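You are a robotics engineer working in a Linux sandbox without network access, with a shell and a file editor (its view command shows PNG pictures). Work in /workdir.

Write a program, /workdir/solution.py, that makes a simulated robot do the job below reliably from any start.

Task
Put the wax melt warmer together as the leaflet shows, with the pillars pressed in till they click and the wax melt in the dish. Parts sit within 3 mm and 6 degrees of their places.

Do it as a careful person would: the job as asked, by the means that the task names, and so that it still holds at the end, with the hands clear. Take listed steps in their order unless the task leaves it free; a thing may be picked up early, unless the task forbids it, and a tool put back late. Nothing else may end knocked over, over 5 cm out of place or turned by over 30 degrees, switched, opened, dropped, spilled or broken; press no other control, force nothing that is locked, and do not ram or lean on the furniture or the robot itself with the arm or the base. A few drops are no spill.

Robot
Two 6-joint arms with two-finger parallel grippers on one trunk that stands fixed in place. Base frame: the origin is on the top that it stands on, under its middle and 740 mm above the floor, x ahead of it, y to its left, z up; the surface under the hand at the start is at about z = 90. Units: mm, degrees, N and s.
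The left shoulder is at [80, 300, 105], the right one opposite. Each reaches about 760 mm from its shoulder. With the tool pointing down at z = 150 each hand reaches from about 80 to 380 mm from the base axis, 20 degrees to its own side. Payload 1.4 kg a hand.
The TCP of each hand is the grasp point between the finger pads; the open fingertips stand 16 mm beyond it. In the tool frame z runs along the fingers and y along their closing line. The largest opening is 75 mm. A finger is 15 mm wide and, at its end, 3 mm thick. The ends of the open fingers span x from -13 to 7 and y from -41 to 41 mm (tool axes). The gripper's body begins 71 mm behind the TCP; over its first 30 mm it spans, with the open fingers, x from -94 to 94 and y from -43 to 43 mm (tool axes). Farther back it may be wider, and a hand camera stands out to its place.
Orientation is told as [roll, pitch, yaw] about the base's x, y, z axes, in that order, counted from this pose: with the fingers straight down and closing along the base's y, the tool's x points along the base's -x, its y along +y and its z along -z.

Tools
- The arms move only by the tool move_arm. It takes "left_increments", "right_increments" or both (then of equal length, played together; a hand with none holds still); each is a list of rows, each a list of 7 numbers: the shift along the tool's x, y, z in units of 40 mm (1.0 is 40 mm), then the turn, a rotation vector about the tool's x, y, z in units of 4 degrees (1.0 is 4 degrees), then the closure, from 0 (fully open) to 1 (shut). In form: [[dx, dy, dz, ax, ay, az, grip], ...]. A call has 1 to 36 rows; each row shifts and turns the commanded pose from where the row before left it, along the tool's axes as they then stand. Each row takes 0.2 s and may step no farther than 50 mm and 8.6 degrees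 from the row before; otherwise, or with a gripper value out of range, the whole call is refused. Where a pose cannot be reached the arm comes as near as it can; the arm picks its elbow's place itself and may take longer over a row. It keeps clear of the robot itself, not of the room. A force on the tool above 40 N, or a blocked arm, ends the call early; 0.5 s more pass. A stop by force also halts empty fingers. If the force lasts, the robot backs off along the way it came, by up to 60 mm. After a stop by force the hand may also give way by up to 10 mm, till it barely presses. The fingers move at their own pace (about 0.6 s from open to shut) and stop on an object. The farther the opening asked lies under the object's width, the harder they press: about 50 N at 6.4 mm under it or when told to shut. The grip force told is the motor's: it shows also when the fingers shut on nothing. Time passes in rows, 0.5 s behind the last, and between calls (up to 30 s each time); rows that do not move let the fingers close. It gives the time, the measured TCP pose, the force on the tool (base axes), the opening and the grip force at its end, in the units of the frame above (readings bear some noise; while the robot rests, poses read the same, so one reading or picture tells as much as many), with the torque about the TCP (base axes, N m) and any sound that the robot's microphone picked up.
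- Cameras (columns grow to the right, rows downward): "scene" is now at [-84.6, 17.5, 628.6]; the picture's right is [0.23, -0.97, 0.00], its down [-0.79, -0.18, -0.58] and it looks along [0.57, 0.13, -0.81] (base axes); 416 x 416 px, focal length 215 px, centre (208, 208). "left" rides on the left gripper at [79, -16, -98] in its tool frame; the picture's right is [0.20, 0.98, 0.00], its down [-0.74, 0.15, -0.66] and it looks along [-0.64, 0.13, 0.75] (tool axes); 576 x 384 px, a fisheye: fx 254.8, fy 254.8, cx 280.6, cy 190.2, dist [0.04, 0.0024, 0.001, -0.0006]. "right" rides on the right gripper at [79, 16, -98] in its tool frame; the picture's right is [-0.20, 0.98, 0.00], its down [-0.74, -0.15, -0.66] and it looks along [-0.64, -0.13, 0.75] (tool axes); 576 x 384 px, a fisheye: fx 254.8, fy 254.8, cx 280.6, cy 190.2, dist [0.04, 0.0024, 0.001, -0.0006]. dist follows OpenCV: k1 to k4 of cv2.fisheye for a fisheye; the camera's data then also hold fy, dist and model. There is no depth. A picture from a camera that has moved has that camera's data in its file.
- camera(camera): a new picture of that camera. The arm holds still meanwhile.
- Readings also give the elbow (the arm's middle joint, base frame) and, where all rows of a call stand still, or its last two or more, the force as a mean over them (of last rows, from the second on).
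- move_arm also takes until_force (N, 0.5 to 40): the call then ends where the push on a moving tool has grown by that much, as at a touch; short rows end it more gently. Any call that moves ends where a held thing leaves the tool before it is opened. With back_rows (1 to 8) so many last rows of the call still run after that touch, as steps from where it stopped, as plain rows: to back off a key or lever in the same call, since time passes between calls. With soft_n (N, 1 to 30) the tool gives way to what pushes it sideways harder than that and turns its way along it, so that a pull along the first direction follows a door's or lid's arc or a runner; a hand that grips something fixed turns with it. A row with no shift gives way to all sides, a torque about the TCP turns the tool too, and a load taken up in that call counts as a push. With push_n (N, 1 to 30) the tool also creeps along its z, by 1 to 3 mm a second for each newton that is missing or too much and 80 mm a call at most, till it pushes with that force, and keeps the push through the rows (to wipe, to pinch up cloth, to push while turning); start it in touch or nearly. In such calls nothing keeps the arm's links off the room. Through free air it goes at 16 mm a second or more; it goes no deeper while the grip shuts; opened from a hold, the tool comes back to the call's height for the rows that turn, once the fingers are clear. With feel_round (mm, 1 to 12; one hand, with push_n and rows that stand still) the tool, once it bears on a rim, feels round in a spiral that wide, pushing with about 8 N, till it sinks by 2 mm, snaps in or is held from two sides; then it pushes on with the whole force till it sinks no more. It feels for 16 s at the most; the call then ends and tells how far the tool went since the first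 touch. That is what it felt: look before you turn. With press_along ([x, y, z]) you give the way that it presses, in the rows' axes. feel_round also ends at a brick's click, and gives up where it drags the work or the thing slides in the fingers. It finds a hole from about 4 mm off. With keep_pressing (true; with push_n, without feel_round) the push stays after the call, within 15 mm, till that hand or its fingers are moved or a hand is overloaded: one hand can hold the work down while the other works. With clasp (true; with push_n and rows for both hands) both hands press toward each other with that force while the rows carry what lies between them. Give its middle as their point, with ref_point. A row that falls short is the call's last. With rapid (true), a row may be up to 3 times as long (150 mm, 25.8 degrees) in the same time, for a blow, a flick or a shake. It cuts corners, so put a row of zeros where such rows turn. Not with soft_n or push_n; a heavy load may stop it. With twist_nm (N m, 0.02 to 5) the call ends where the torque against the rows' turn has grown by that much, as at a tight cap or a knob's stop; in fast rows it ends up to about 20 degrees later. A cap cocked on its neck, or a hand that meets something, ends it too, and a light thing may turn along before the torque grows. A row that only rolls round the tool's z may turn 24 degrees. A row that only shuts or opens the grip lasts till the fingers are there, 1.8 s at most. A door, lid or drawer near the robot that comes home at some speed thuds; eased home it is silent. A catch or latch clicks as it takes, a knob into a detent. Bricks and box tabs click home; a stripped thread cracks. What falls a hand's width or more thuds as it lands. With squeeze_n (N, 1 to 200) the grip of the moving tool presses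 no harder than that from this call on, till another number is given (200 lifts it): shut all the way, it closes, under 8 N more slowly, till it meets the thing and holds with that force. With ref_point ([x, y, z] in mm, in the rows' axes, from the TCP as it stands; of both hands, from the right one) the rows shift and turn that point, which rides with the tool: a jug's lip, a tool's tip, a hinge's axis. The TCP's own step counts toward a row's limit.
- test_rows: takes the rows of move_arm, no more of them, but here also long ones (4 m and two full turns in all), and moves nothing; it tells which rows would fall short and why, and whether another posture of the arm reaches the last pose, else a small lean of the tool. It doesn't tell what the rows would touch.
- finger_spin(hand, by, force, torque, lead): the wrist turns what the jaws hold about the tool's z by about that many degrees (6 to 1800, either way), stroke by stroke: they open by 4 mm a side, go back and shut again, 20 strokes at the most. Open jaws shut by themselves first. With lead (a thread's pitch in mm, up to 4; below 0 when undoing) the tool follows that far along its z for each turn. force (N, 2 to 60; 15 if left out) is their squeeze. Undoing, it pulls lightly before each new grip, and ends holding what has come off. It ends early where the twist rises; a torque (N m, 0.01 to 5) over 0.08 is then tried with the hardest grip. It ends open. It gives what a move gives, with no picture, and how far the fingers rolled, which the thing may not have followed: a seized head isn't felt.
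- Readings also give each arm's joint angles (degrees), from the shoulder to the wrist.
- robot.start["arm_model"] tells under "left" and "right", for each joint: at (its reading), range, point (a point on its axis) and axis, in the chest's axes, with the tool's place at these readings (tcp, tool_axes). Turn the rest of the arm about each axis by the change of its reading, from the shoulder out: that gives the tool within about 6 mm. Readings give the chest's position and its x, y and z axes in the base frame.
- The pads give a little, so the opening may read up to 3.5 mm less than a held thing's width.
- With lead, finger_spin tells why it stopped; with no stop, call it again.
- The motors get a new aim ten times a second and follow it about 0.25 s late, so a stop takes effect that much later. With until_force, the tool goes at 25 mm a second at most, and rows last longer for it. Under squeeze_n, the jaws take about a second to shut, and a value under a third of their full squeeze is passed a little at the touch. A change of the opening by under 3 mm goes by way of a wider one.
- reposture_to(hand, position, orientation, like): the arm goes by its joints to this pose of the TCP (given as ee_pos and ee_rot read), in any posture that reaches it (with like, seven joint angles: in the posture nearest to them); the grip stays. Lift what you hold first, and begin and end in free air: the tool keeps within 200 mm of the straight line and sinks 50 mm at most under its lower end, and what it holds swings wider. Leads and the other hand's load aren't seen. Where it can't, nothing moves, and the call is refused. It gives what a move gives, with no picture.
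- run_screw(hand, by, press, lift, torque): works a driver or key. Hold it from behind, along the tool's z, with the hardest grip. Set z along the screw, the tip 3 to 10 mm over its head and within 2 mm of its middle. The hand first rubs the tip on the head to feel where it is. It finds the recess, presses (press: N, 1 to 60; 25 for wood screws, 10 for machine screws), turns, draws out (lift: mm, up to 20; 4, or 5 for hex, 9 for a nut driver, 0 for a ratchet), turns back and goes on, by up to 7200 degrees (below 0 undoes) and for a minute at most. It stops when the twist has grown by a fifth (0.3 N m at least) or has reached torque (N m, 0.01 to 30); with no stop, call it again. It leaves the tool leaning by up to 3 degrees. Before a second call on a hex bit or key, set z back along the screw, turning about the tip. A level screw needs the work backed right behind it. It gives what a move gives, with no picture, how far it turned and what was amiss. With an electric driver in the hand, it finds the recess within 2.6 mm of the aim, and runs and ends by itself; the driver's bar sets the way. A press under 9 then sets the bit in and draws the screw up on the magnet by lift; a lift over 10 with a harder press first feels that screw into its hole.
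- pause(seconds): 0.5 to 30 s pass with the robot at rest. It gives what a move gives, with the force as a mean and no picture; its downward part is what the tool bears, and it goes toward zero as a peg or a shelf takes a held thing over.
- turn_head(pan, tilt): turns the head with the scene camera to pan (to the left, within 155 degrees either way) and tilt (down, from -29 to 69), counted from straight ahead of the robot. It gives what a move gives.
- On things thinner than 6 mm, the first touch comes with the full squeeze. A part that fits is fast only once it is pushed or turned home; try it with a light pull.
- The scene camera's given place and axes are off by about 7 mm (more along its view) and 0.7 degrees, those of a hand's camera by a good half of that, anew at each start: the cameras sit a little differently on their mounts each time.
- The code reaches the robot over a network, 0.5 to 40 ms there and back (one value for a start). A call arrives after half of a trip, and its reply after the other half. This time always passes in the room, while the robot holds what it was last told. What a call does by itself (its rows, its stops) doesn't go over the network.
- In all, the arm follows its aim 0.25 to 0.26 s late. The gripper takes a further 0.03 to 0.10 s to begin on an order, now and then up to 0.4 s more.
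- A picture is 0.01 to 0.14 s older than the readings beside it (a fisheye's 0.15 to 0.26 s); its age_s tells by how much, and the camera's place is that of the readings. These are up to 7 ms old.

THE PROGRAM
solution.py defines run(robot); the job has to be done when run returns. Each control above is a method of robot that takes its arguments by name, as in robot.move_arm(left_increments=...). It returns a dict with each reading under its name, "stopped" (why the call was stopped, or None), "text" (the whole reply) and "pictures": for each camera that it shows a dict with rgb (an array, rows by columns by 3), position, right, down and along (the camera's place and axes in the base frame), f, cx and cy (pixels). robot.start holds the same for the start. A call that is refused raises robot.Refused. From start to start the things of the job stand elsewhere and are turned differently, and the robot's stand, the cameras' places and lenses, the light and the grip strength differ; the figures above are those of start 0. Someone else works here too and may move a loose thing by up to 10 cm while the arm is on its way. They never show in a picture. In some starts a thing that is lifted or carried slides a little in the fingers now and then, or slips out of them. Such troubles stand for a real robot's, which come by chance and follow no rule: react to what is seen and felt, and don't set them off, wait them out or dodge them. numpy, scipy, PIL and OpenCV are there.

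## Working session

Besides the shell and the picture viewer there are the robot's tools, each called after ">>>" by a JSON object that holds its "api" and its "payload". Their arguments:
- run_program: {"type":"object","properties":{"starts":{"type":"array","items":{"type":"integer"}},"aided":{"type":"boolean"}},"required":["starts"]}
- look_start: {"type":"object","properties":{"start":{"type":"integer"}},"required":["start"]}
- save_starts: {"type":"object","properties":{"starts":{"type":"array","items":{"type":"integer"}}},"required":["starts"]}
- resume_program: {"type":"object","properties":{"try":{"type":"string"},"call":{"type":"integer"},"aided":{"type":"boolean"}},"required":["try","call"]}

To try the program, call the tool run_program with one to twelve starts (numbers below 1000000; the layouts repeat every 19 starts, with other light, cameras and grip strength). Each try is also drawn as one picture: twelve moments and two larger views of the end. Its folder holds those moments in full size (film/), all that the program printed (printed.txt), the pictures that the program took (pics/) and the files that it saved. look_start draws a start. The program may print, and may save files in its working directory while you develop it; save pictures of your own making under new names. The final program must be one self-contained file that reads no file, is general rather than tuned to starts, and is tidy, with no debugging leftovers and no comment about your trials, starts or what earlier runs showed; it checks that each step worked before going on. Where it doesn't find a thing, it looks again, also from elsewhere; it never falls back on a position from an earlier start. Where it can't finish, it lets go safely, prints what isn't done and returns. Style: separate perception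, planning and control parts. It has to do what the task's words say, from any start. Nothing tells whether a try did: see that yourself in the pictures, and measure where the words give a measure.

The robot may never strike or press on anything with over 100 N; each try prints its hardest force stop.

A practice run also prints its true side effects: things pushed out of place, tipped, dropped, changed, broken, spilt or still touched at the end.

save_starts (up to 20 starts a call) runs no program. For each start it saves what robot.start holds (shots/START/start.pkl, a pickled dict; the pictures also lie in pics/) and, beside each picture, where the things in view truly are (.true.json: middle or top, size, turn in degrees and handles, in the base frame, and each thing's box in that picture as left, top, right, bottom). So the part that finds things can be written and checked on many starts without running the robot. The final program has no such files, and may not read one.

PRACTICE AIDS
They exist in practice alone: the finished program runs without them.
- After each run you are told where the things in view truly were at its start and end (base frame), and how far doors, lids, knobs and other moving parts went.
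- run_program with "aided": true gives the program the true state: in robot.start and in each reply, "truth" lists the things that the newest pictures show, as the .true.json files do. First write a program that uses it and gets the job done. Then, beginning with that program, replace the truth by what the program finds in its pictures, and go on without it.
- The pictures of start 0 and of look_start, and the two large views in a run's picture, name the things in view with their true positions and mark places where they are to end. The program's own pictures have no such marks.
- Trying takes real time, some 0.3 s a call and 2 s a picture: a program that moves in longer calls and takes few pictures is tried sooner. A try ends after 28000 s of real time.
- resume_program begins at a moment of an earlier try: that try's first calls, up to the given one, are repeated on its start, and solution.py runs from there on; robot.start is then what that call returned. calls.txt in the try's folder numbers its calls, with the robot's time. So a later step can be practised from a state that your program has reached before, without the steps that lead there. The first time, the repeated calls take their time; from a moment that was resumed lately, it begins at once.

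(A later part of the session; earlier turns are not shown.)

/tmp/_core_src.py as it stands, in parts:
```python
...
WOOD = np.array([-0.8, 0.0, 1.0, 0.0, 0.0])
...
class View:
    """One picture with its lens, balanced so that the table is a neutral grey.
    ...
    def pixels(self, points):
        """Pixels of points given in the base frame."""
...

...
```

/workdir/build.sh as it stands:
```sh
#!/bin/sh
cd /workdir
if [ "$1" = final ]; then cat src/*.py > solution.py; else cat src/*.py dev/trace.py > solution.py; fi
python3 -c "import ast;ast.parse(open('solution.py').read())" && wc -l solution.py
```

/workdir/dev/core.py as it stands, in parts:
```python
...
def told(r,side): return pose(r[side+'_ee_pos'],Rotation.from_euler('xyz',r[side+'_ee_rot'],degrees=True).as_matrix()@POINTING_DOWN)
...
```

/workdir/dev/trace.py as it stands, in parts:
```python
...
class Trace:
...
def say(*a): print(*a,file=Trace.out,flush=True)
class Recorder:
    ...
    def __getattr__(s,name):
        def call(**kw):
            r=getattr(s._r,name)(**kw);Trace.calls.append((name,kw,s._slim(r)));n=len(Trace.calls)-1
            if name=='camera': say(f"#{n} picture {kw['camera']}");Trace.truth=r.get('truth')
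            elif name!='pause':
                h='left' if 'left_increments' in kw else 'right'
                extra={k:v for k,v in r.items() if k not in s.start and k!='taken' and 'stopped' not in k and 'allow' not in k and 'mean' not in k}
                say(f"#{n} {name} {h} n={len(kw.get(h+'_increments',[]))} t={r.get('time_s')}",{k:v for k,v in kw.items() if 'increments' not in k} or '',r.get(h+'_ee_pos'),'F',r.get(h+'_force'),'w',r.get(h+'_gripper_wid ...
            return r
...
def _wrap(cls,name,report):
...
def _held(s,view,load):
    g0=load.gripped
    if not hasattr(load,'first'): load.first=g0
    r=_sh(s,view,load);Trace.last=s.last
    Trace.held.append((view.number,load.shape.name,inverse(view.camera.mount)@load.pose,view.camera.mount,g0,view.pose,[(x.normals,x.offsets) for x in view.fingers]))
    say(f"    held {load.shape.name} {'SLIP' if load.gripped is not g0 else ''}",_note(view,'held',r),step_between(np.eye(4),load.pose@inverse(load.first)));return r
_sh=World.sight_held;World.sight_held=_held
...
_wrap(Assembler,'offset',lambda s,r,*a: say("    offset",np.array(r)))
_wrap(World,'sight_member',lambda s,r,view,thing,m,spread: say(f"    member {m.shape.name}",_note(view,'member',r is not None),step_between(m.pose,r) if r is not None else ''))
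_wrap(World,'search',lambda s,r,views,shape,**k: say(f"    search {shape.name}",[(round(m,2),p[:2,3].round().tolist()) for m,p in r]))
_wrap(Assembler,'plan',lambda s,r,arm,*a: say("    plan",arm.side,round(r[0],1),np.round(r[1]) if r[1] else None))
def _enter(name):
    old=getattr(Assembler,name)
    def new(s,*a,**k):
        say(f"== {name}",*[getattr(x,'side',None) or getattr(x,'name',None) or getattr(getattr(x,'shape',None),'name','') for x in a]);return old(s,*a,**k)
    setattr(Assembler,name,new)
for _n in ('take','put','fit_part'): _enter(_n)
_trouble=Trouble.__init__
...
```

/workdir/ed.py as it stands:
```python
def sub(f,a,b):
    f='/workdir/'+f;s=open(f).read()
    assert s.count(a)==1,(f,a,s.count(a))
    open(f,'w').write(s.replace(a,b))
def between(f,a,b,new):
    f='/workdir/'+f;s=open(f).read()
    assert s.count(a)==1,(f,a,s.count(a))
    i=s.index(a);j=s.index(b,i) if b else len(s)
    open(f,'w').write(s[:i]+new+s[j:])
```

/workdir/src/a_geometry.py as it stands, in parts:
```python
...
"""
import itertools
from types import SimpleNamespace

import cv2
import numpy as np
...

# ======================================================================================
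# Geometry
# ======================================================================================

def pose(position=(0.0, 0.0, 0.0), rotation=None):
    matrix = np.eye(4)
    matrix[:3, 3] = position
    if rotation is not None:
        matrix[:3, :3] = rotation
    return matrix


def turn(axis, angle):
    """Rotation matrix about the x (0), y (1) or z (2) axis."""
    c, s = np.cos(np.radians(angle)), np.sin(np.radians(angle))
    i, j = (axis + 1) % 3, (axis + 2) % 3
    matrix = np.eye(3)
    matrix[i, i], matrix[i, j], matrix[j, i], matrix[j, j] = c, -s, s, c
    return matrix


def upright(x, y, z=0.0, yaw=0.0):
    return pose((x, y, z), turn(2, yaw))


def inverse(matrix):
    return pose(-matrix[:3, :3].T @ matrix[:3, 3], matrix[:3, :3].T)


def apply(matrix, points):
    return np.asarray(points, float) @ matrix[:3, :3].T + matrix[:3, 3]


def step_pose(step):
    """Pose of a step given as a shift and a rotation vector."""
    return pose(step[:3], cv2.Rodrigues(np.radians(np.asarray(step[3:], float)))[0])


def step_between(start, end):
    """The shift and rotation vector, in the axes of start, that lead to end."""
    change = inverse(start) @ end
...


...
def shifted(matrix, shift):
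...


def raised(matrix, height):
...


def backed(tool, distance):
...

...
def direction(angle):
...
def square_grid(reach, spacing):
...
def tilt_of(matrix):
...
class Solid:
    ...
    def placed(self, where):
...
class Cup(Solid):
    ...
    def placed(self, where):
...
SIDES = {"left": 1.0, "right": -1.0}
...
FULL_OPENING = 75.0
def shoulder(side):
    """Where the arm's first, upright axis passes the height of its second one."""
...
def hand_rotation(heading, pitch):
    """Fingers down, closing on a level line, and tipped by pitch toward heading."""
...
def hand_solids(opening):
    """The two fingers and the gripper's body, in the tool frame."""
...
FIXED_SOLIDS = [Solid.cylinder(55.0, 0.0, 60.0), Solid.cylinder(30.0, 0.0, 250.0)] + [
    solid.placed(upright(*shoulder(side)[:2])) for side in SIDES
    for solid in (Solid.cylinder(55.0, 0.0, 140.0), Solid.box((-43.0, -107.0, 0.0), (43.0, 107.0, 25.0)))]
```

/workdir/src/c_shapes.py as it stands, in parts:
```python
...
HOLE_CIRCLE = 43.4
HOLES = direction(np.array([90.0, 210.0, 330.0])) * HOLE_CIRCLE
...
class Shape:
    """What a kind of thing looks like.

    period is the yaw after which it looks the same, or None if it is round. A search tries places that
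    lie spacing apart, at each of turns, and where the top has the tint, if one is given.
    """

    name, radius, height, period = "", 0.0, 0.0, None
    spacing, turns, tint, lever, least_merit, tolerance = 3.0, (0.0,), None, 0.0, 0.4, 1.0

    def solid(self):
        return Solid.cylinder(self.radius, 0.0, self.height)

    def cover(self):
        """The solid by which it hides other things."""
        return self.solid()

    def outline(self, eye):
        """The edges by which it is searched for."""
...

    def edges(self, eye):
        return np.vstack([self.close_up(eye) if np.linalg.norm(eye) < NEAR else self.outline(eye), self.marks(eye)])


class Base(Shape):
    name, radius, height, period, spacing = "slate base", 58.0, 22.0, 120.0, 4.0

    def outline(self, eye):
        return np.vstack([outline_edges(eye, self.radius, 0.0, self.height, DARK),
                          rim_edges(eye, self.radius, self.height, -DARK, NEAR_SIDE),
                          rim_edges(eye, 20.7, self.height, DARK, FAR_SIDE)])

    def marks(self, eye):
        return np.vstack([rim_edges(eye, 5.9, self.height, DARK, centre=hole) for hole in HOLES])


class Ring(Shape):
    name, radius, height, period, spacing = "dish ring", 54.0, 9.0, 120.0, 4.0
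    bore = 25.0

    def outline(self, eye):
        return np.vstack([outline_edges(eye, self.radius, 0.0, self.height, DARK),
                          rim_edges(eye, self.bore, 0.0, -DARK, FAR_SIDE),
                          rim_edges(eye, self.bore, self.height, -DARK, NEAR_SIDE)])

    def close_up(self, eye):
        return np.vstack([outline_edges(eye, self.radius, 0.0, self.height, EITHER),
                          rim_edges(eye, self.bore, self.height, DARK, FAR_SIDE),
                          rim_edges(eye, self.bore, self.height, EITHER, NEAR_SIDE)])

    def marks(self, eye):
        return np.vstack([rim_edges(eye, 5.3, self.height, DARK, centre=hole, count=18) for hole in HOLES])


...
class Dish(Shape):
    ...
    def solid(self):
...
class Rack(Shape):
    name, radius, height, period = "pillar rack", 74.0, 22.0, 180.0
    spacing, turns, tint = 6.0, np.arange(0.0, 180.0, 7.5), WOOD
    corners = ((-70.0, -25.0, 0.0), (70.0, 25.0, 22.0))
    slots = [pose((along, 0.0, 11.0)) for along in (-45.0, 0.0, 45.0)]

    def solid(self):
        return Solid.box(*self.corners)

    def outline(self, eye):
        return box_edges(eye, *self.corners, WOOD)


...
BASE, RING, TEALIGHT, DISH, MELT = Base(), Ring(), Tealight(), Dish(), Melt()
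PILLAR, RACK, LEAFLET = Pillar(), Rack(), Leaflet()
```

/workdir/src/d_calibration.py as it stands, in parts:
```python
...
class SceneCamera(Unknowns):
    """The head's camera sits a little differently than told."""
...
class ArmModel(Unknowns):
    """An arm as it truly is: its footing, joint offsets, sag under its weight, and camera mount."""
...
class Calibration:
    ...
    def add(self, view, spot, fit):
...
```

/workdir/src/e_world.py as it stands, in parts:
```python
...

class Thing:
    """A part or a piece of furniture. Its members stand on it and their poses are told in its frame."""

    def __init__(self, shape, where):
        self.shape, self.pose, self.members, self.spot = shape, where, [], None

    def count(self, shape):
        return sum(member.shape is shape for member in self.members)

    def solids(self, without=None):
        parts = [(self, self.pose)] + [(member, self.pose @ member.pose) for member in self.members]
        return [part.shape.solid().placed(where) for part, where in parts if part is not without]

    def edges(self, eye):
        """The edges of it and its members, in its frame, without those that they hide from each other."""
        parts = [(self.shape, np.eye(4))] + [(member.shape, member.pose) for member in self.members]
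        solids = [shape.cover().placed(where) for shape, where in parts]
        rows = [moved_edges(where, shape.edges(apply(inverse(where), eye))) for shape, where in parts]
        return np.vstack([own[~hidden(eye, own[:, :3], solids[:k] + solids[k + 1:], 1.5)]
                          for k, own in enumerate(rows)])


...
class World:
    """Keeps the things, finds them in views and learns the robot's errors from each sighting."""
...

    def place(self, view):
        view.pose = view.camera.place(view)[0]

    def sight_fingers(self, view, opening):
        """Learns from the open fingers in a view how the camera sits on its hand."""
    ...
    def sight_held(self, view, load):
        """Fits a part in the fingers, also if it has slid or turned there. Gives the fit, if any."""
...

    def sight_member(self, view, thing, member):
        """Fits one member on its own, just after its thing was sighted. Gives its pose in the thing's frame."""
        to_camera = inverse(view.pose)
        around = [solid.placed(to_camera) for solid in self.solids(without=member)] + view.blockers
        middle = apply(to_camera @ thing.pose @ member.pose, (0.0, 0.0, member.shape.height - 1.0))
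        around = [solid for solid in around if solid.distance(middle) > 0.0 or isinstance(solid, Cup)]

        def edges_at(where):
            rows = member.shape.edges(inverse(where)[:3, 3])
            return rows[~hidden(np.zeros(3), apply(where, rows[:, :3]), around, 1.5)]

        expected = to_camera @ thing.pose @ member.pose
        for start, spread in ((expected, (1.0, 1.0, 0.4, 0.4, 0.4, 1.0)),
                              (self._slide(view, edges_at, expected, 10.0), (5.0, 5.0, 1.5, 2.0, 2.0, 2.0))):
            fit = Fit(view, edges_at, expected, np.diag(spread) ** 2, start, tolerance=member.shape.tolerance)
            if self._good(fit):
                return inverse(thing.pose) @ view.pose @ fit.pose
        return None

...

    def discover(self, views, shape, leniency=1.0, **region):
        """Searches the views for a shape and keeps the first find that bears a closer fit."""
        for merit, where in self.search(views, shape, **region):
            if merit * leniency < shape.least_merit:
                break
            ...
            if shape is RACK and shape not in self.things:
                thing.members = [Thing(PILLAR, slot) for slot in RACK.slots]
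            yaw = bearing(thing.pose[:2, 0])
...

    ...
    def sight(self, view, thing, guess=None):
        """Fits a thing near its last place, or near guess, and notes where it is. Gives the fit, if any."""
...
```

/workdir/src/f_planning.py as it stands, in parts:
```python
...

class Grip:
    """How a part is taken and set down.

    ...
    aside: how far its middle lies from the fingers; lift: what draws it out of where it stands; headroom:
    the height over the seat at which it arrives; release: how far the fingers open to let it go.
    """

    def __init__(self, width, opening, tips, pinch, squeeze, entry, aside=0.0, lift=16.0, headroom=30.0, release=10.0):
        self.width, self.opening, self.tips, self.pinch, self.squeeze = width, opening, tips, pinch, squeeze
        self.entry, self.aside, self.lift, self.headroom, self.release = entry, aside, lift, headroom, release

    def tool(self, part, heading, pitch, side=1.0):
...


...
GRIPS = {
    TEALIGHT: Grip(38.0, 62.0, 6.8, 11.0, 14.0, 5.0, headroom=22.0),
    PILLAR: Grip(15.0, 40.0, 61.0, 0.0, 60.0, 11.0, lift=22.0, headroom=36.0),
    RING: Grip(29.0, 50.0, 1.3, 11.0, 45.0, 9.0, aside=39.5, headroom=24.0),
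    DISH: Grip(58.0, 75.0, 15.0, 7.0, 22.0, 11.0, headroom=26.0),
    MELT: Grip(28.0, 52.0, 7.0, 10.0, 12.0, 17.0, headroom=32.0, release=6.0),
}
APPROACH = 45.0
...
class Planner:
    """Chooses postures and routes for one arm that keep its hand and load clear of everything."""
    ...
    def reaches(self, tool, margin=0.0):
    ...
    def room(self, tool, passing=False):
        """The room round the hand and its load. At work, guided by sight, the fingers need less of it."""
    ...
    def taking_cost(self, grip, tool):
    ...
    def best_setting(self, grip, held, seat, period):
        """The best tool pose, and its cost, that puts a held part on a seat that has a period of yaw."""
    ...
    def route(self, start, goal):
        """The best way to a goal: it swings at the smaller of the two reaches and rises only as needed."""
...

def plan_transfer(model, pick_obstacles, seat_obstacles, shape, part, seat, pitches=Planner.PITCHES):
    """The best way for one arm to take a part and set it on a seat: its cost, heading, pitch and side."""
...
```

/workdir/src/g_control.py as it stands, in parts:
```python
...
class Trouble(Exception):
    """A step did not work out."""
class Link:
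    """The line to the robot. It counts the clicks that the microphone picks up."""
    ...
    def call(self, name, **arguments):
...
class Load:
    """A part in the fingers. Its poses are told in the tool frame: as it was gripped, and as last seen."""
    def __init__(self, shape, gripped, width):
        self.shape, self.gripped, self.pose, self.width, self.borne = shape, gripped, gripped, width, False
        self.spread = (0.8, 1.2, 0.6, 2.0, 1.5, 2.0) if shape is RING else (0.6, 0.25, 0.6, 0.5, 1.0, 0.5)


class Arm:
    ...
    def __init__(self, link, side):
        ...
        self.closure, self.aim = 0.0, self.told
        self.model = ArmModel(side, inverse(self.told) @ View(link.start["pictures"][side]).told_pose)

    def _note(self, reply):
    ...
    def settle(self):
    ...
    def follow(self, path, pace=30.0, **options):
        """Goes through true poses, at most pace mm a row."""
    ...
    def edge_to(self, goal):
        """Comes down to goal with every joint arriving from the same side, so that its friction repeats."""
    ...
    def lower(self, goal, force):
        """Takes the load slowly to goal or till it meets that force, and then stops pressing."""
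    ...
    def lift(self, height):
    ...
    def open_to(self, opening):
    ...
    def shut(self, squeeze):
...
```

```bash
cd /workdir; export OMP_NUM_THREADS=1; python3 - <<'E'
from ed import *
between('src/e_world.py','class Thing:','    def edges(self, eye):','''class Thing:
    """A part or a piece of furniture. If it stands on a holder, its pose is told in the holder's frame."""

    def __init__(self, shape, where, holder=None):
        self.shape, self.pose, self.holder, self.members, self.spot = shape, where, holder, [], None
        self.seated = self.seen = False

    @property
    def place(self):
        return self.holder.pose @ self.pose if self.holder else self.pose

    def solids(self, without=None):
        return [part.shape.solid().placed(part.place) for part in [self] + self.members if part is not without]

''')
sub('src/e_world.py','thing.members = [Thing(PILLAR, slot) for slot in RACK.slots]','thing.members = [Thing(PILLAR, slot, thing) for slot in RACK.slots]')
sub('src/e_world.py','''    def place(self, view):
        view.pose''','''    def add(self, part):
        if part.holder:
            part.holder.members.append(part)
        else:
            self.things[part.shape] = part

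    def remove(self, part):
        if part.holder:
            part.holder.members.remove(part)
        else:
            del self.things[part.shape]

    def parts(self, shape):
        return [part for thing in self.things.values() for part in [thing] + thing.members if part.shape is shape]

    def place(self, view):
        view.pose''')
between('src/e_world.py','    def sight_member(','        to_camera = inverse(view.pose)','''    def sight_member(self, view, member):
        """Fits one member on its own, just after its holder was sighted. Gives its pose in the holder's frame."""
''')
sub('src/e_world.py','apply(to_camera @ thing.pose @ member.pose, (0.0','apply(to_camera @ member.place, (0.0')
sub('src/e_world.py','expected = to_camera @ thing.pose @ member.pose','expected = to_camera @ member.place')
sub('src/e_world.py','return inverse(thing.pose) @ view.pose @ fit.pose','return inverse(member.holder.pose) @ view.pose @ fit.pose')
sub('src/e_world.py','''    def discover(self''','''    def locate(self, view, thing):
        """Finds a thing in a view, where it was or wherever nearby it has been moved to."""
        return bool(self.sight(view, thing)
                    or self.discover([view], thing.shape, 2.0, centre=thing.pose[:3, 3], reach=150.0, slack=0.0))

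    def take_stock(self, views, shapes, leniency):
        """Finds each shape in views from all round: where it was, near there, or anywhere on the table."""
        for shape in shapes:
            usable = [view for view in views if shape is not LEAFLET or view.joints is None]
            thing = self.things.get(shape)
            if thing:
                nearest = sorted(usable, key=lambda view: np.linalg.norm(view.pose[:3, 3] - thing.pose[:3, 3]))
                if (sum(self.sight(view, thing) is not None for view in nearest) >= min(len(usable) - 1, 2)
                        or self.discover(usable, shape, 2.0, centre=thing.pose[:3, 3], reach=150.0, slack=shape.slack)):
                    continue
            self.discover(usable, shape, leniency, slack=shape.slack)
        for thing in self.things.values():
            thing.pose = thing.spot.pose if thing.spot else thing.pose

    def discover(self''')
sub('src/c_shapes.py','''    period is the yaw after which it looks the same, or None if it is round. A search tries places that
    lie spacing apart, at each of turns, and where the top has the tint, if one is given.
    """

    name, radius, height, period = "", 0.0, 0.0, None
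    spacing, turns, tint, lever, least_merit, tolerance = 3.0, (0.0,), None, 0.0, 0.4, 1.0
''','''    period is the yaw after which it looks the same, or None if it is round. A search tries places that
    lie spacing apart, at each of turns, and where the top has the tint, if one is given; its views may
    disagree by slack. An edge counts as met within tolerance pixels.
    """

    name, radius, height, period = "", 0.0, 0.0, None
    spacing, turns, tint, lever, slack, least_merit, tolerance = 3.0, (0.0,), None, 0.0, 5.0, 0.4, 1.0
''')
sub('src/c_shapes.py','''period, spacing = "slate base", 58.0, 22.0, 120.0, 4.0''','''period, spacing, slack = "slate base", 58.0, 22.0, 120.0, 4.0, 10.0''')
sub('src/c_shapes.py','''period, spacing = "dish ring", 54.0, 9.0, 120.0, 4.0''','''period, spacing, slack = "dish ring", 54.0, 9.0, 120.0, 4.0, 20.0''')
sub('src/c_shapes.py','''    spacing, turns, tint = 6.0, np.arange(0.0, 180.0, 7.5), WOOD''','''    spacing, turns, tint, slack = 6.0, np.arange(0.0, 180.0, 7.5), WOOD, 10.0''')
between('src/f_planning.py','def plan_transfer(',None,'''

# ======================================================================================
# Planning: which arm moves which part where
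# ======================================================================================

STEPS = (TEALIGHT, PILLAR, PILLAR, PILLAR, RING, DISH, MELT)
SEATS = {TEALIGHT: [pose((0.0, 0.0, 17.0))], PILLAR: [pose(hole + (0.0, 0.0, 11.0)) for hole in HOLES],
         RING: [pose((0.0, 0.0, 100.0))], DISH: [pose((0.0, 0.0, 98.0))], MELT: [pose((0.0, 0.0, 113.5))]}


class Dispatcher:
    """Plans transfers. A target is a Thing that is not there yet: on the base, or on the table."""

    EASY, RELAY_COST, CHANGE_COST = 10.0, 3.0, 2.0

    def __init__(self, world, models):
        self.world, self.models = world, models

    def obstacles(self, at, without=None):
        """What a hand keeps clear of at a part or target. On the base, that is only the other pillars."""
        stand = self.world.things.get(BASE)
        if at.holder is not stand:
            return self.world.solids(without) + FIXED_SOLIDS
        solids = [solid for thing in self.world.things.values() if thing is not stand for solid in thing.solids(without)]
        return solids + FIXED_SOLIDS + (stand.solids(without)[1:] if at.shape is PILLAR else [])

    def setting(self, model, held, target, without=None):
        """The best tool pose, and its cost, that puts a held part on a target."""
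        grip = GRIPS[target.shape]
        planner = Planner(model, self.obstacles(target, without), grip.width + grip.release)
        return planner.best_setting(grip, held, target.place, target.shape.period if target.holder else None)

    def transfer(self, model, part, target, gone=None, pitches=Planner.PITCHES):
        """The best way for an arm to take a part for a target: its cost, and its heading, pitch and side."""
        grip, best, gone = GRIPS[part.shape], (np.inf, None), gone or part
        taking = Planner(model, self.obstacles(part, gone), grip.opening)
        turn_matters = bool(part.shape.period and target and target.holder)
        for pitch, side in itertools.product(pitches, (1.0, -1.0) if grip.aside else (1.0,)):
            tipping, setting = ((pitch - 13.0) / 14.0) ** 2, None
            for twist in sorted(taking.TWISTS, key=abs):
                if tipping + (twist / 80.0) ** 2 + (0.0 if turn_matters else setting or 0.0) >= best[0]:
                    break
                how = (taking.azimuth(part.place[:3, 3]) + twist, pitch, side)
                tool = grip.tool(part.place, *how)
                cost = tipping + taking.taking_cost(grip, tool)
                if cost < best[0] and target and (setting is None or turn_matters):
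                    setting = self.setting(model, inverse(tool) @ part.place, target, gone)[1]
                if cost + (setting or 0.0) < best[0]:
                    best = (cost + (setting or 0.0), how)
        return best

    def seats(self, shape, side):
        """The free seats of a shape, those farthest from an arm first."""
        stand = self.world.things[BASE]
        taken = [member.pose[:3, 3] for member in stand.members if member.shape is shape and member.seated]
        free = [Thing(shape, seat, stand) for seat in SEATS[shape]
                if all(np.linalg.norm(seat[:3, 3] - place) > 10.0 for place in taken)]
        return sorted(free, key=lambda seat: -np.linalg.norm(seat.place[:3, 3] - shoulder(side)))

    def free_places(self, shape, sides, without=None):
        """Bare places on the table, those that suit these arms best first."""
        grid = square_grid(280.0, 35.0) + (290.0, 0.0, 0.0)
        grid = grid[(grid[:, 0] > 120.0) & (grid[:, 0] < 420.0)]
        gaps = np.min([solid.distance(grid + (0, 0, 4.0)) for solid in self.world.solids(without) + FIXED_SOLIDS], 0)
        cost = (np.maximum(shape.radius + 70.0 - gaps, 0.0) / 20.0) ** 2 + sum(
            ((np.linalg.norm(grid - shoulder(side) * (1, 1, 0), axis=1) - 290.0) / 100.0) ** 2 for side in sides)
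        return [Thing(shape, pose(grid[k])) for k in np.argsort(cost) if gaps[k] > shape.radius + 25.0]

    def next_move(self, shape, working):
        """The side, part and target of the next move: to the part's seat or, if that is too hard, part way."""
        def first_part(side):
            parts = [part for part in self.world.parts(shape) if not part.seated]
            return min(parts, key=lambda part: (part.holder is self.world.things.get(RACK),
                                                np.linalg.norm(part.place[:3, 3] - shoulder(side))))

        moves = []
        for side, model in self.models.items():
            for rank, seat in enumerate(self.seats(shape, side)):
                cost = self.transfer(model, first_part(side), seat)[0] + 3.0 * rank
                moves.append((cost + self.CHANGE_COST * (side != working), side, first_part(side), seat))
                if cost < self.EASY:
                    break
        best = min(moves, key=lambda move: move[0])
        for first, second in itertools.product(self.models, self.models) if best[0] > self.EASY else ():
            part, seat = first_part(first), self.seats(shape, second)[0]
            if self.transfer(self.models[first], part, None)[0] + self.RELAY_COST < best[0]:
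                for stop in self.free_places(shape, (first, second), part)[:4]:
                    cost = self.RELAY_COST + self.transfer(self.models[second], stop, seat, part)[0]
                    if cost < best[0]:
                        cost += self.transfer(self.models[first], part, stop)[0]
                    if cost < best[0]:
                        best = (cost, first, part, stop)
                        break
        return best[1:] if np.isfinite(best[0]) else None

    def target_for_load(self, side, load, to_seat):
        """A seat, or else a place on the table, that an arm can reach with what it holds."""
        seats = self.seats(load.shape, side) if to_seat else []
        for target in seats + self.free_places(load.shape, (side,))[:12]:
            if np.isfinite(self.setting(self.models[side], load.pose, target)[1]):
                return target
        return None
'''.lstrip('\n'))
sub('src/f_planning.py','''    the height over the seat at which it arrives; release: how far the fingers open to let it go.
''','''    the height over the seat at which it arrives; release: how far the fingers open to let it go; play: how
    far beside its seat it may be seen when it is down.
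''')
sub('src/f_planning.py','''    def __init__(self, width, opening, tips, pinch, squeeze, entry, aside=0.0, lift=16.0, headroom=30.0, release=10.0):
        self.width, self.opening, self.tips, self.pinch, self.squeeze = width, opening, tips, pinch, squeeze
        self.entry, self.aside, self.lift, self.headroom, self.release = entry, aside, lift, headroom, release
''','''    width: float
    opening: float
    tips: float
    pinch: float
    squeeze: float
    entry: float
    aside: float = 0.0
    lift: float = 16.0
    headroom: float = 30.0
    release: float = 10.0
    play: float = 4.5
''')
sub('src/f_planning.py','class Grip:','@dataclass\nclass Grip:')
sub('src/f_planning.py','headroom=32.0, release=6.0)','headroom=32.0, release=6.0, play=1.8)')
sub('src/a_geometry.py','import itertools\n','import itertools\nfrom contextlib import suppress\nfrom dataclasses import dataclass\n')
sub('src/g_control.py','''        self.shape, self.gripped, self.pose, self.width, self.borne = shape, gripped, gripped, width, False
''','''        self.shape, self.gripped, self.pose, self.width = shape, gripped, gripped, width
        self.borne, self.tries = False, 0
''')
E
cat > src/h_job.py <<'E'


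# ======================================================================================
# The job
# ======================================================================================

class Assembler:
    """Works through the leaflet's steps. After any trouble it looks at the whole table again."""

    MOST_TROUBLES, MOST_MOVES, MOST_CORRECTIONS = 12, 40, 3
    # The stations of a survey: an arm, the azimuth of its lookout, and the camera that takes a picture.
    ROUND = (("right", 0.0, None), ("left", 85.0, "scene"), ("left", 50.0, "left"), ("left", 10.0, "left"),
             ("left", -25.0, "left"), ("left", -60.0, "left"), ("left", -10.0, "scene"),
             ("right", 50.0, "right"), ("right", 10.0, "right"))
    PARKING = {"left": (10.0, 45.0, 85.0, -20.0), "right": (0.0, -25.0, 25.0, 50.0)}

    def __init__(self, robot):
        self.link = Link(robot)
        self.arms = {side: Arm(self.link, side) for side in SIDES}
        models = {side: arm.model for side, arm in self.arms.items()}
        self.scene_camera = SceneCamera()
        self.world = World([*models.values(), self.scene_camera])
        self.dispatcher = Dispatcher(self.world, models)
        self.finger_views = dict.fromkeys(SIDES, 0)
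        self.working, self.fruitless, self.corrections = "left", 0, 0

    # ---- Looking ----

    def look(self, arm=None):
        """A new view from an arm's hand, or from the head."""
        name = arm.side if arm else "scene"
        (arm or self.arms[self.working]).settle()
        view = View(self.link.call("camera", camera=name)["pictures"][name])
        view.camera = arm.model if arm else self.scene_camera
        if arm:
            arm.told = view.told_pose @ inverse(arm.model.told_mount)
            view.joints = arm.joints
            if arm.opening > 70.0 and self.finger_views[name] < 4:
                self.finger_views[name] += self.world.sight_fingers(view, arm.opening)
            opening = arm.opening + (3.0 if arm.load else 0.0)
            view.fingers = [solid.placed(inverse(arm.model.mount)) for solid in hand_solids(opening)]
        self.world.place(view)
        others = FIXED_SOLIDS + self.other_arms(arm)
        view.blockers = view.fingers + [solid.placed(inverse(view.pose)) for solid in others]
        if arm and arm.load:
            self.world.sight_held(view, arm.load)
            view.blockers.append(arm.load.shape.solid().placed(inverse(arm.model.mount) @ arm.load.pose))
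        return view

    def locate(self, arm, thing):
        view = self.look(arm)
        if not self.world.locate(view, thing):
            raise Trouble(f"the {thing.shape.name} is not where it was")
        return view

    def missing(self):
        """The shapes of which the table and the hands hold fewer than there are."""
        held = [arm.load.shape for arm in self.arms.values() if arm.load]
        return [shape for shape in (BASE, RACK, *SEATS) if held.count(shape) + sum(
            part.seen or not part.seated for part in self.world.parts(shape)) < max(STEPS.count(shape), 1)]

    def survey(self):
        """Looks over the table from all round, and from other places for as long as something is missing."""
        for arm in self.arms.values():
            self.rise(arm)
        shift, radius = ((0.0, 190.0), (-16.0, 260.0), (14.0, 225.0))[self.fruitless % 3]
        views = []
        for side, azimuth, camera in self.ROUND:
            with suppress(Trouble):
                arm = self.arms[side]
                self.travel(arm, self.lookout(arm, azimuth + shift, radius if camera == side else 190.0))
                if camera:
                    views.append(self.look(self.arms.get(camera)))
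        leniency = 1.0 + 0.4 * min(self.fruitless, 2)
        for shape in (LEAFLET, RING, BASE, RACK, MELT, DISH, TEALIGHT, PILLAR):
            if shape is LEAFLET or shape in self.world.things or shape in self.missing():
                self.world.take_stock(views, [shape], leniency)
        for part in [part for shape in SEATS for part in self.world.parts(shape) if part.seated and not part.seen]:
            if part.shape in self.world.things:
                self.world.remove(part)
            part.seen = True
        self.fruitless += bool(self.missing())

    # ---- Moving ----

    def other_arms(self, arm):
        return [solid for other in self.arms.values() if other is not arm for solid in other.solids()]

    def planner(self, arm):
        load = (arm.load.shape, arm.load.pose) if arm.load else None
        return Planner(arm.model, self.world.solids() + FIXED_SOLIDS + self.other_arms(arm), arm.opening, load)

    def travel(self, arm, goal):
        path = self.planner(arm).route(arm.pose, goal)
        if path is None:
            arm.model.refused.append(goal)
            raise Trouble(f"there is no clear way for the {arm.side} hand")
        if len(path) > 1:
            arm.follow(path[1:])

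    def lookout(self, arm, azimuth, radius=190.0):
        planner = self.planner(arm)
        for pitch, height in ((11.0, 80.0), (18.0, 80.0), (22.0, 110.0)):
            position = shoulder(arm.side) + radius * direction(azimuth) + (0, 0, height)
            tool = pose(position, hand_rotation(azimuth, pitch))
            if planner.reaches(tool) and planner.room(tool, True) > planner.LEAST_ROOM:
                return tool
        raise Trouble(f"there is no room for the {arm.side} hand")

    def rise(self, arm):
        """Lifts a hand out of its work and above all that may stand on the table."""
        planner = self.planner(arm)
        with suppress(Trouble):
            if arm.pose[2, 3] < 155.0 and planner.reaches(raised(arm.pose, 25.0)):
                arm.lift(25.0)
        with suppress(Trouble):
            perch = planner.perch(arm.pose, planner.radius(arm.pose[:3, 3]), 162.0)
            if arm.pose[2, 3] < 155.0 and perch is not None:
                self.travel(arm, perch)
        if not arm.load and arm.opening < 70.0:
            arm.open_to(FULL_OPENING)

    def park(self, arm, points):
        """Takes an arm to a lookout that is well away from where the work goes on."""
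        def gap(tool):
            return min(min(np.linalg.norm((tool[:3, 3] - point)[:2]) for point in points), 300.0)

        places = [arm.pose] if arm.pose[2, 3] > 175.0 and self.planner(arm).radius(arm.pose[:3, 3]) < 200.0 else []
        for azimuth in self.PARKING[arm.side]:
            with suppress(Trouble):
                places.append(self.lookout(arm, azimuth))
        if places:
            self.travel(arm, max(places, key=gap))

    # ---- Taking ----

    def hover(self, arm, part, target):
        """Brings the open hand over a part, wherever that turns out to be. Gives the way to take it."""
        grip, planned_for, how = GRIPS[part.shape], None, None
        for _ in range(8):
            change = np.full(6, np.inf) if how is None else step_between(planned_for, part.place)
            if np.linalg.norm(change[:3]) > 12.0 or (part.shape.period and abs(change[5]) > 10.0):
                how, planned_for = self.dispatcher.transfer(arm.model, part, target)[1], part.place
                if how is None:
                    raise Trouble(f"the {part.shape.name} is out of the {arm.side} hand's reach")
                self.travel(arm, backed(grip.tool(part.place, *how), APPROACH))
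            else:
                above = backed(grip.tool(part.place, *how), APPROACH)
                if np.linalg.norm(above[:3, 3] - arm.pose[:3, 3]) < 4.0:
                    return how
                arm.follow([above])
            self.locate(arm, part.holder or part)
        raise Trouble(f"the hand does not come to rest over the {part.shape.name}")

    def take(self, arm, part, target):
        grip = GRIPS[part.shape]
        on_base = part.holder is self.world.things[BASE]
        opening = min(grip.width + grip.release + 3.0, grip.opening) if on_base else grip.opening
        arm.open_to(opening)
        how = self.hover(arm, part, target)
        for distance in (12.0, 0.0):
            aimed_at = part.place
            arm.follow([backed(grip.tool(aimed_at, *how), distance)], pace=8.0)
            self.world.locate(self.look(arm), part.holder or part)
            if np.linalg.norm(part.place[:3, 3] - aimed_at[:3, 3]) > 8.0:
                raise Trouble(f"the {part.shape.name} has moved")
        held = inverse(arm.pose) @ part.place
        arm.shut(grip.squeeze)
        if abs(arm.opening - grip.width) > 4.5:
            arm.open_to(opening)
            raise Trouble(f"the fingers missed the {part.shape.name}")
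        if not grip.aside:
            held = pose(rotation=turn(0, np.degrees(np.arctan(held[1, 2] / held[2, 2])))) @ held
            held[1, 3] = 0.0
        arm.load = Load(part.shape, held, arm.opening)
        self.world.remove(part)
        arm.lift(grip.lift)
        self.look(arm)

    # ---- Setting ----

    @staticmethod
    def over(arm, target, height):
        """The tool's pose that holds the load at a height over its target."""
        return raised(target.place, height) @ inverse(arm.load.pose)

    def offset(self, arm, target):
        """Looks how far the load lies from its target: sideways, and above it."""
        if target.holder:
            self.locate(arm, target.holder)
        else:
            self.look(arm)
        step = step_between(target.place, arm.pose @ arm.load.pose)
        twist = np.radians(abs(step[5])) * HOLE_CIRCLE if target.shape.period else 0.0
        return max(np.hypot(step[0], step[1]), twist), step[2]

    def line_up(self, arm, target):
        """Brings the load to rest just over its target."""
        grip = GRIPS[target.shape]
        for _ in range(5):
            tool, cost = self.dispatcher.setting(arm.model, arm.load.pose, target)
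            if not np.isfinite(cost):
                raise Trouble(f"the place of the {target.shape.name} is out of the {arm.side} hand's reach")
            target.pose = target.pose @ inverse(target.place) @ tool @ arm.load.pose
            self.travel(arm, raised(tool, grip.headroom))
            aside = self.offset(arm, target)[0]
            for _ in range(4):
                if aside > 12.0:
                    break
                arm.edge_to(self.over(arm, target, grip.entry + 3.5))
                aside = self.offset(arm, target)[0]
                if aside < (0.9 if target.holder else 4.0):
                    break
            if aside < (2.5 if target.holder else 8.0):
                return
        raise Trouble(f"the {target.shape.name} does not come to rest over its place")

    def set_home(self, arm, target):
        """Lowers the load, and presses a pillar till it clicks. Tells whether it is down."""
        grip, clicks = GRIPS[target.shape], self.link.clicks
        to_click = bool(target.shape is PILLAR and target.holder)
        for force in (11.0, 18.0, 25.0, 34.0) if to_click else (11.0, 18.0):
            arm.lower(self.over(arm, target, -force / 3.0 if force > 20.0 else -2.0), force)
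            arm.settle()
            if to_click and self.link.clicks > clicks:
                return True
            aside, above = self.offset(arm, target)
            if aside > 2 * grip.play + 4.0 or (target.holder and above > grip.entry - 1.0) or (above < 2.2 and not to_click):
                break
        if to_click and self.link.clicks > clicks:
            return True
        return above < 2.8 and aside < grip.play if target.holder else above < 6.0

    def put(self, arm, target):
        grip = GRIPS[target.shape]
        arm.load.tries += 1
        for _ in range(3):
            self.line_up(arm, target)
            if self.set_home(arm, target):
                break
            arm.lift(grip.headroom - (arm.pose @ arm.load.pose)[2, 3] + target.place[2, 3])
        else:
            raise Trouble(f"the {target.shape.name} does not go into its place")
        target.seated = bool(target.holder)
        self.world.add(target)
        arm.open_to(min(arm.opening + grip.release, FULL_OPENING))
        arm.follow([raised(arm.pose, grip.lift), backed(raised(arm.pose, grip.lift), 25.0)], pace=10.0)
        if target.holder:
            self.check(arm, target)
        else:
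            self.locate(arm, target)

    def check(self, arm, part):
        """Looks whether a part that was let go sits in its place. If not, it is left to be taken again."""
        for _ in range(3):
            view = self.locate(arm, part.holder)
            found = self.world.sight_member(view, part)
            if found is not None:
                break
            self.travel(arm, backed(arm.pose, 20.0))
        else:
            raise Trouble(f"the {part.shape.name} does not show in its place")
        error = step_between(part.pose, found)
        part.seen = True
        amiss = np.hypot(*error[:2]) > (2.2 if part.shape is MELT else 3.0) or abs(error[2]) > 2.8 or tilt_of(found) > 5.0
        if amiss and self.corrections < self.MOST_CORRECTIONS:
            self.corrections += 1
            part.seated, part.pose = False, found
        elif part.shape is not PILLAR:
            part.pose = shifted(part.pose, np.r_[(found - part.pose)[:2, 3], 0.0])

    # ---- The whole job ----

    def steps_left(self):
        left = list(STEPS)
        for shape in SEATS:
            for part in self.world.parts(shape):
                if part.seated:
                    left.remove(shape)
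        return left

    def next_move(self):
        """Takes the next part, unless a hand still holds it, and sets it down."""
        arm, shape = self.arms[self.working], self.steps_left()[0]
        if BASE not in self.world.things:
            raise Trouble(f"the {BASE.name} is not to be found")
        if arm.load:
            target = self.dispatcher.target_for_load(arm.side, arm.load, arm.load.tries < 3)
            if target is None:
                raise Trouble(f"there is no place for the {shape.name}")
        else:
            if all(part.seated for part in self.world.parts(shape)):
                raise Trouble(f"the {shape.name} is not to be found")
            move = self.dispatcher.next_move(shape, self.working)
            if move is None:
                raise Trouble(f"the {shape.name} or its place is out of reach")
            self.working, part, target = move
            arm = self.arms[self.working]
            for other in self.arms.values():
                if other is not arm:
                    self.park(other, [part.place[:3, 3], target.place[:3, 3]])
            self.take(arm, part, target)
        self.put(arm, target)

    def withdraw(self):
        """Sets down what a hand still holds, and takes the hands away."""
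        arm = self.arms[self.working]
        if arm.load:
            with suppress(Trouble):
                target = self.dispatcher.target_for_load(arm.side, arm.load, False)
                if target:
                    self.put(arm, target)
        if arm.load:
            with suppress(Trouble):
                arm.lower(raised(arm.pose, -(arm.pose @ arm.load.pose)[2, 3]), 11.0)
            arm.open_to(arm.opening + 10.0)
        with suppress(Trouble):
            self.rise(arm)
            self.park(arm, [thing.pose[:3, 3] for thing in self.world.things.values() if thing.shape is BASE] or [np.zeros(3)])

    def run(self):
        troubles, surveyed = 0, False
        for _ in range(self.MOST_MOVES):
            try:
                if not surveyed:
                    self.survey()
                    surveyed = True
                if not self.steps_left():
                    break
                self.next_move()
            except (Trouble, np.linalg.LinAlgError) as trouble:
                print(f"Trouble: {trouble}.")
                troubles, surveyed = troubles + 1, False
                if troubles > self.MOST_TROUBLES:
                    break
        self.withdraw()
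        left = [shape.name for shape in self.steps_left()]
        print("Not put in place: " + ", ".join(left) + "." if left else "The warmer is put together.")


def run(robot):
    Assembler(robot).run()
E
python3 - <<'E'
from ed import *
sub('dev/trace.py',"r=_sh(s,view,load);Trace.last=s.last","r=_sh(s,view,load);Trace.last=r or Trace.last")
sub('dev/trace.py',"_note(view,'held',r)","_note(view,'held',r is not None)")
sub('dev/trace.py',"lambda s,r,view,thing,m,spread:","lambda s,r,view,m:")
between('dev/trace.py',"_wrap(Assembler,'plan'","def _enter",'''_wrap(Dispatcher,'next_move',lambda s,r,*a: say("    move",(r[0],r[1].place[:3,3].round(),r[2].place[:3,3].round()) if r else None))
_wrap(Assembler,'hover',lambda s,r,*a: say("    how",np.round(r)))
_wrap(Planner,'_detour',lambda s,r,*a: say("    DETOUR",r and len(r)))
''')
sub('dev/trace.py',"for _n in ('take','put','fit_part'): _enter(_n)",'''for _n in ('take','put','survey','withdraw'): _enter(_n)
_nm=Assembler.next_move
def _next(s): say('== fit_part',s.steps_left()[0].name);return _nm(s)
Assembler.next_move=_next''')
sub('dev/trace.py',"            elif name!='pause':","            elif name=='pause' and 'heard' in r: say(f\"#{n} pause\",r['heard'])\n            elif name!='pause':")
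E
./build.sh; cat > t23.py <<'E'
import sys,time;sys.path.insert(0,'dev')
from core import *;from data import *
def world_of(i):
    L,T=survey(i)
    models={s:ArmModel(s,inverse(told(e['r'],s))@View(e['pic']).told_pose) for e in L[:2] for s in [e['cam']]}
    models={s:models[s] for s in SIDES}
    W=World(models.values())
    for S in (LEAFLET,RING,BASE,RACK,MELT,DISH,TEALIGHT):
        t=[t for t in T if t['name']==(S.name if S is not LEAFLET else 'warmer leaflet')]
        if not t: continue
        P=upright(*t[0]['centre'][:2],0,t[0]['yaw'])
        if S is LEAFLET:P=P@pose((150,-66,0))
        W.things[S]=Thing(S,P)
    W.things[RACK].members=[Thing(PILLAR,p,W.things[RACK]) for p in RACK.slots]
    return W,models
def simulate(W,M):
    D=Dispatcher(W,M);o='';working='left';steps=list(STEPS)
    home=lambda s:pose(shoulder(s)+190*direction(10*SIDES[s])+(0,0,80),hand_rotation(10*SIDES[s],11))
    at={s:home(s) for s in M}
    for k in range(16):
        if not steps: break
        S=steps[0];mv=D.next_move(S,working)
        if mv is None: o+=f' | {S.name[-4:]} NONE';steps.pop(0);continue
        s,part,t=mv
        if s!=working: at[working]=home(working)
        working=s;c,g=D.transfer(M[s],part,t);grip=GRIPS[S];tool=grip.tool(part.place,*g);held=inverse(tool)@part.place
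        r1=Planner(M[s],W.solids()+FIXED_SOLIDS,grip.opening).route(at[s],backed(tool,APPROACH))
        W.remove(part);st=D.setting(M[s],held,t)[0]
        r2=Planner(M[s],W.solids()+FIXED_SOLIDS,grip.width,(S,held)).route(raised(tool,grip.lift),raised(st,grip.headroom))
        at[s]=backed(raised(st,grip.lift),25)
        o+=f" | {S.name[-4:]} {s[0]}{c:.0f} p{g[1]:.0f}"+('' if t.holder else f' RELAY{t.pose[:2,3]}')+(' NOWAY1' if r1 is None else '')+(' NOWAY2' if r2 is None else '')
        t.seated=bool(t.holder);W.add(t)
        if t.holder: steps.pop(0)
    return o
if __name__=='__main__':
  for i in map(int,sys.argv[1:]):
    W,M=world_of(i);t0=time.time()
    print(i,simulate(W,M),f'{time.time()-t0:.0f}s',flush=True)
E
(python3 t23.py 0 1 2 3 4 5 6 7 8 > /tmp/a.txt 2>&1 &  python3 t23.py 9 10 11 12 13 14 15 16 17 18 > /tmp/b.txt 2>&1; wait); cat /tmp/a.txt /tmp/b.txt
```

```text
2013 solution.py
0  | ight l2 p10 | llar l1 p15 | llar l2 p10 | llar l2 p10 | ring l1 p10 | dish r4 p25 | melt l1 p15 6s
1  | ight l3 p25 | llar l1 p15 | llar l1 p15 | llar l1 p10 | ring l1 p15 | dish l1 p15 | melt l1 p15 7s
2  | ight l1 p15 | llar l2 p15 | llar l2 p15 | llar l1 p15 | ring l1 p10 | dish l2 p15 | melt l1 p15 7s
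3  | ight l5 p30 | llar l2 p15 | llar l2 p15 | llar l2 p15 | ring l1 p10 | dish l2 p15 | melt l2 p15 6s
4  | ight l1 p10 | llar l1 p15 | llar l1 p15 | llar l2 p10 | ring l1 p15 | dish l1 p15 | melt l1 p15 7s
5  | ight l1 p15 | llar l2 p15 | llar l2 p15 | llar l2 p20 | ring l1 p15 | dish l2 p15 | melt l1 p15 6s
6  | ight l1 p15 RELAY[150.  70.] | ight r2 p15 | llar r6 p35 | llar r7 p35 | llar r8 p40 | ring r2 p15 | dish r2 p20 | melt l1 p15 RELAY[150.   0.] | melt r2 p20 10s
7  | ight l1 p15 | llar l2 p15 | llar l2 p15 | llar l2 p20 | ring l1 p15 | dish l2 p15 | melt l1 p10 6s
8  | ight l3 p5 | llar l2 p15 | llar l1 p15 | llar l1 p15 | ring l1 p15 | dish l2 p15 | melt l4 p30 7s
9  | ight l2 p15 | llar l2 p15 | llar l2 p15 | llar l2 p20 | ring l1 p15 | dish l3 p25 | melt l2 p15 5s
10  | ight l1 p15 | llar l2 p15 | llar l2 p15 | llar l1 p10 | ring l1 p10 | dish l5 p30 | melt l1 p10 7s
11  | ight l1 p15 | llar l2 p15 | llar l2 p10 | llar l1 p15 | ring r1 p15 | dish r2 p15 | melt l2 p10 7s
12  | ight l1 p15 | llar l2 p15 | llar l2 p15 | llar l2 p20 | ring l1 p15 | dish l2 p15 | melt l2 p15 6s
13  | ight l1 p15 | llar l1 p15 | llar l2 p15 | llar l2 p10 | ring l1 p10 | dish l1 p15 | melt l2 p10 7s
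14  | ight l3 p15 | llar l3 p25 | llar l2 p15 | llar l2 p15 | ring l3 p20 | dish l3 p20 | melt l3 p25 7s
15  | ight l2 p15 | llar l2 p10 | llar l2 p15 | llar l2 p15 | ring l1 p15 | dish r4 p25 | melt l2 p15 6s
16  | ight l3 p25 | llar l2 p15 | llar l2 p20 | llar l3 p20 | ring l2 p10 | dish l2 p15 | melt l1 p15 6s
17  | ight l1 p15 | llar l2 p15 | llar l2 p15 | llar l2 p15 | ring l3 p15 | dish r1 p15 | melt r2 p20 6s
18  | ight l1 p10 | llar l2 p15 | llar l2 p15 | llar l2 p20 | ring l1 p5 | dish l1 p15 | melt l1 p10 6s
```

```bash
cd /workdir; python3 - <<'E'
from ed import *
sub('src/h_job.py','''            if shape is LEAFLET or shape in self.world.things or shape in self.missing():
''','''            sought = shape in self.missing() and (shape is not PILLAR or RACK in self.world.things)
            if sought or shape is LEAFLET or shape in self.world.things:
''')
E
./build.sh
```

```text
2014 solution.py
```

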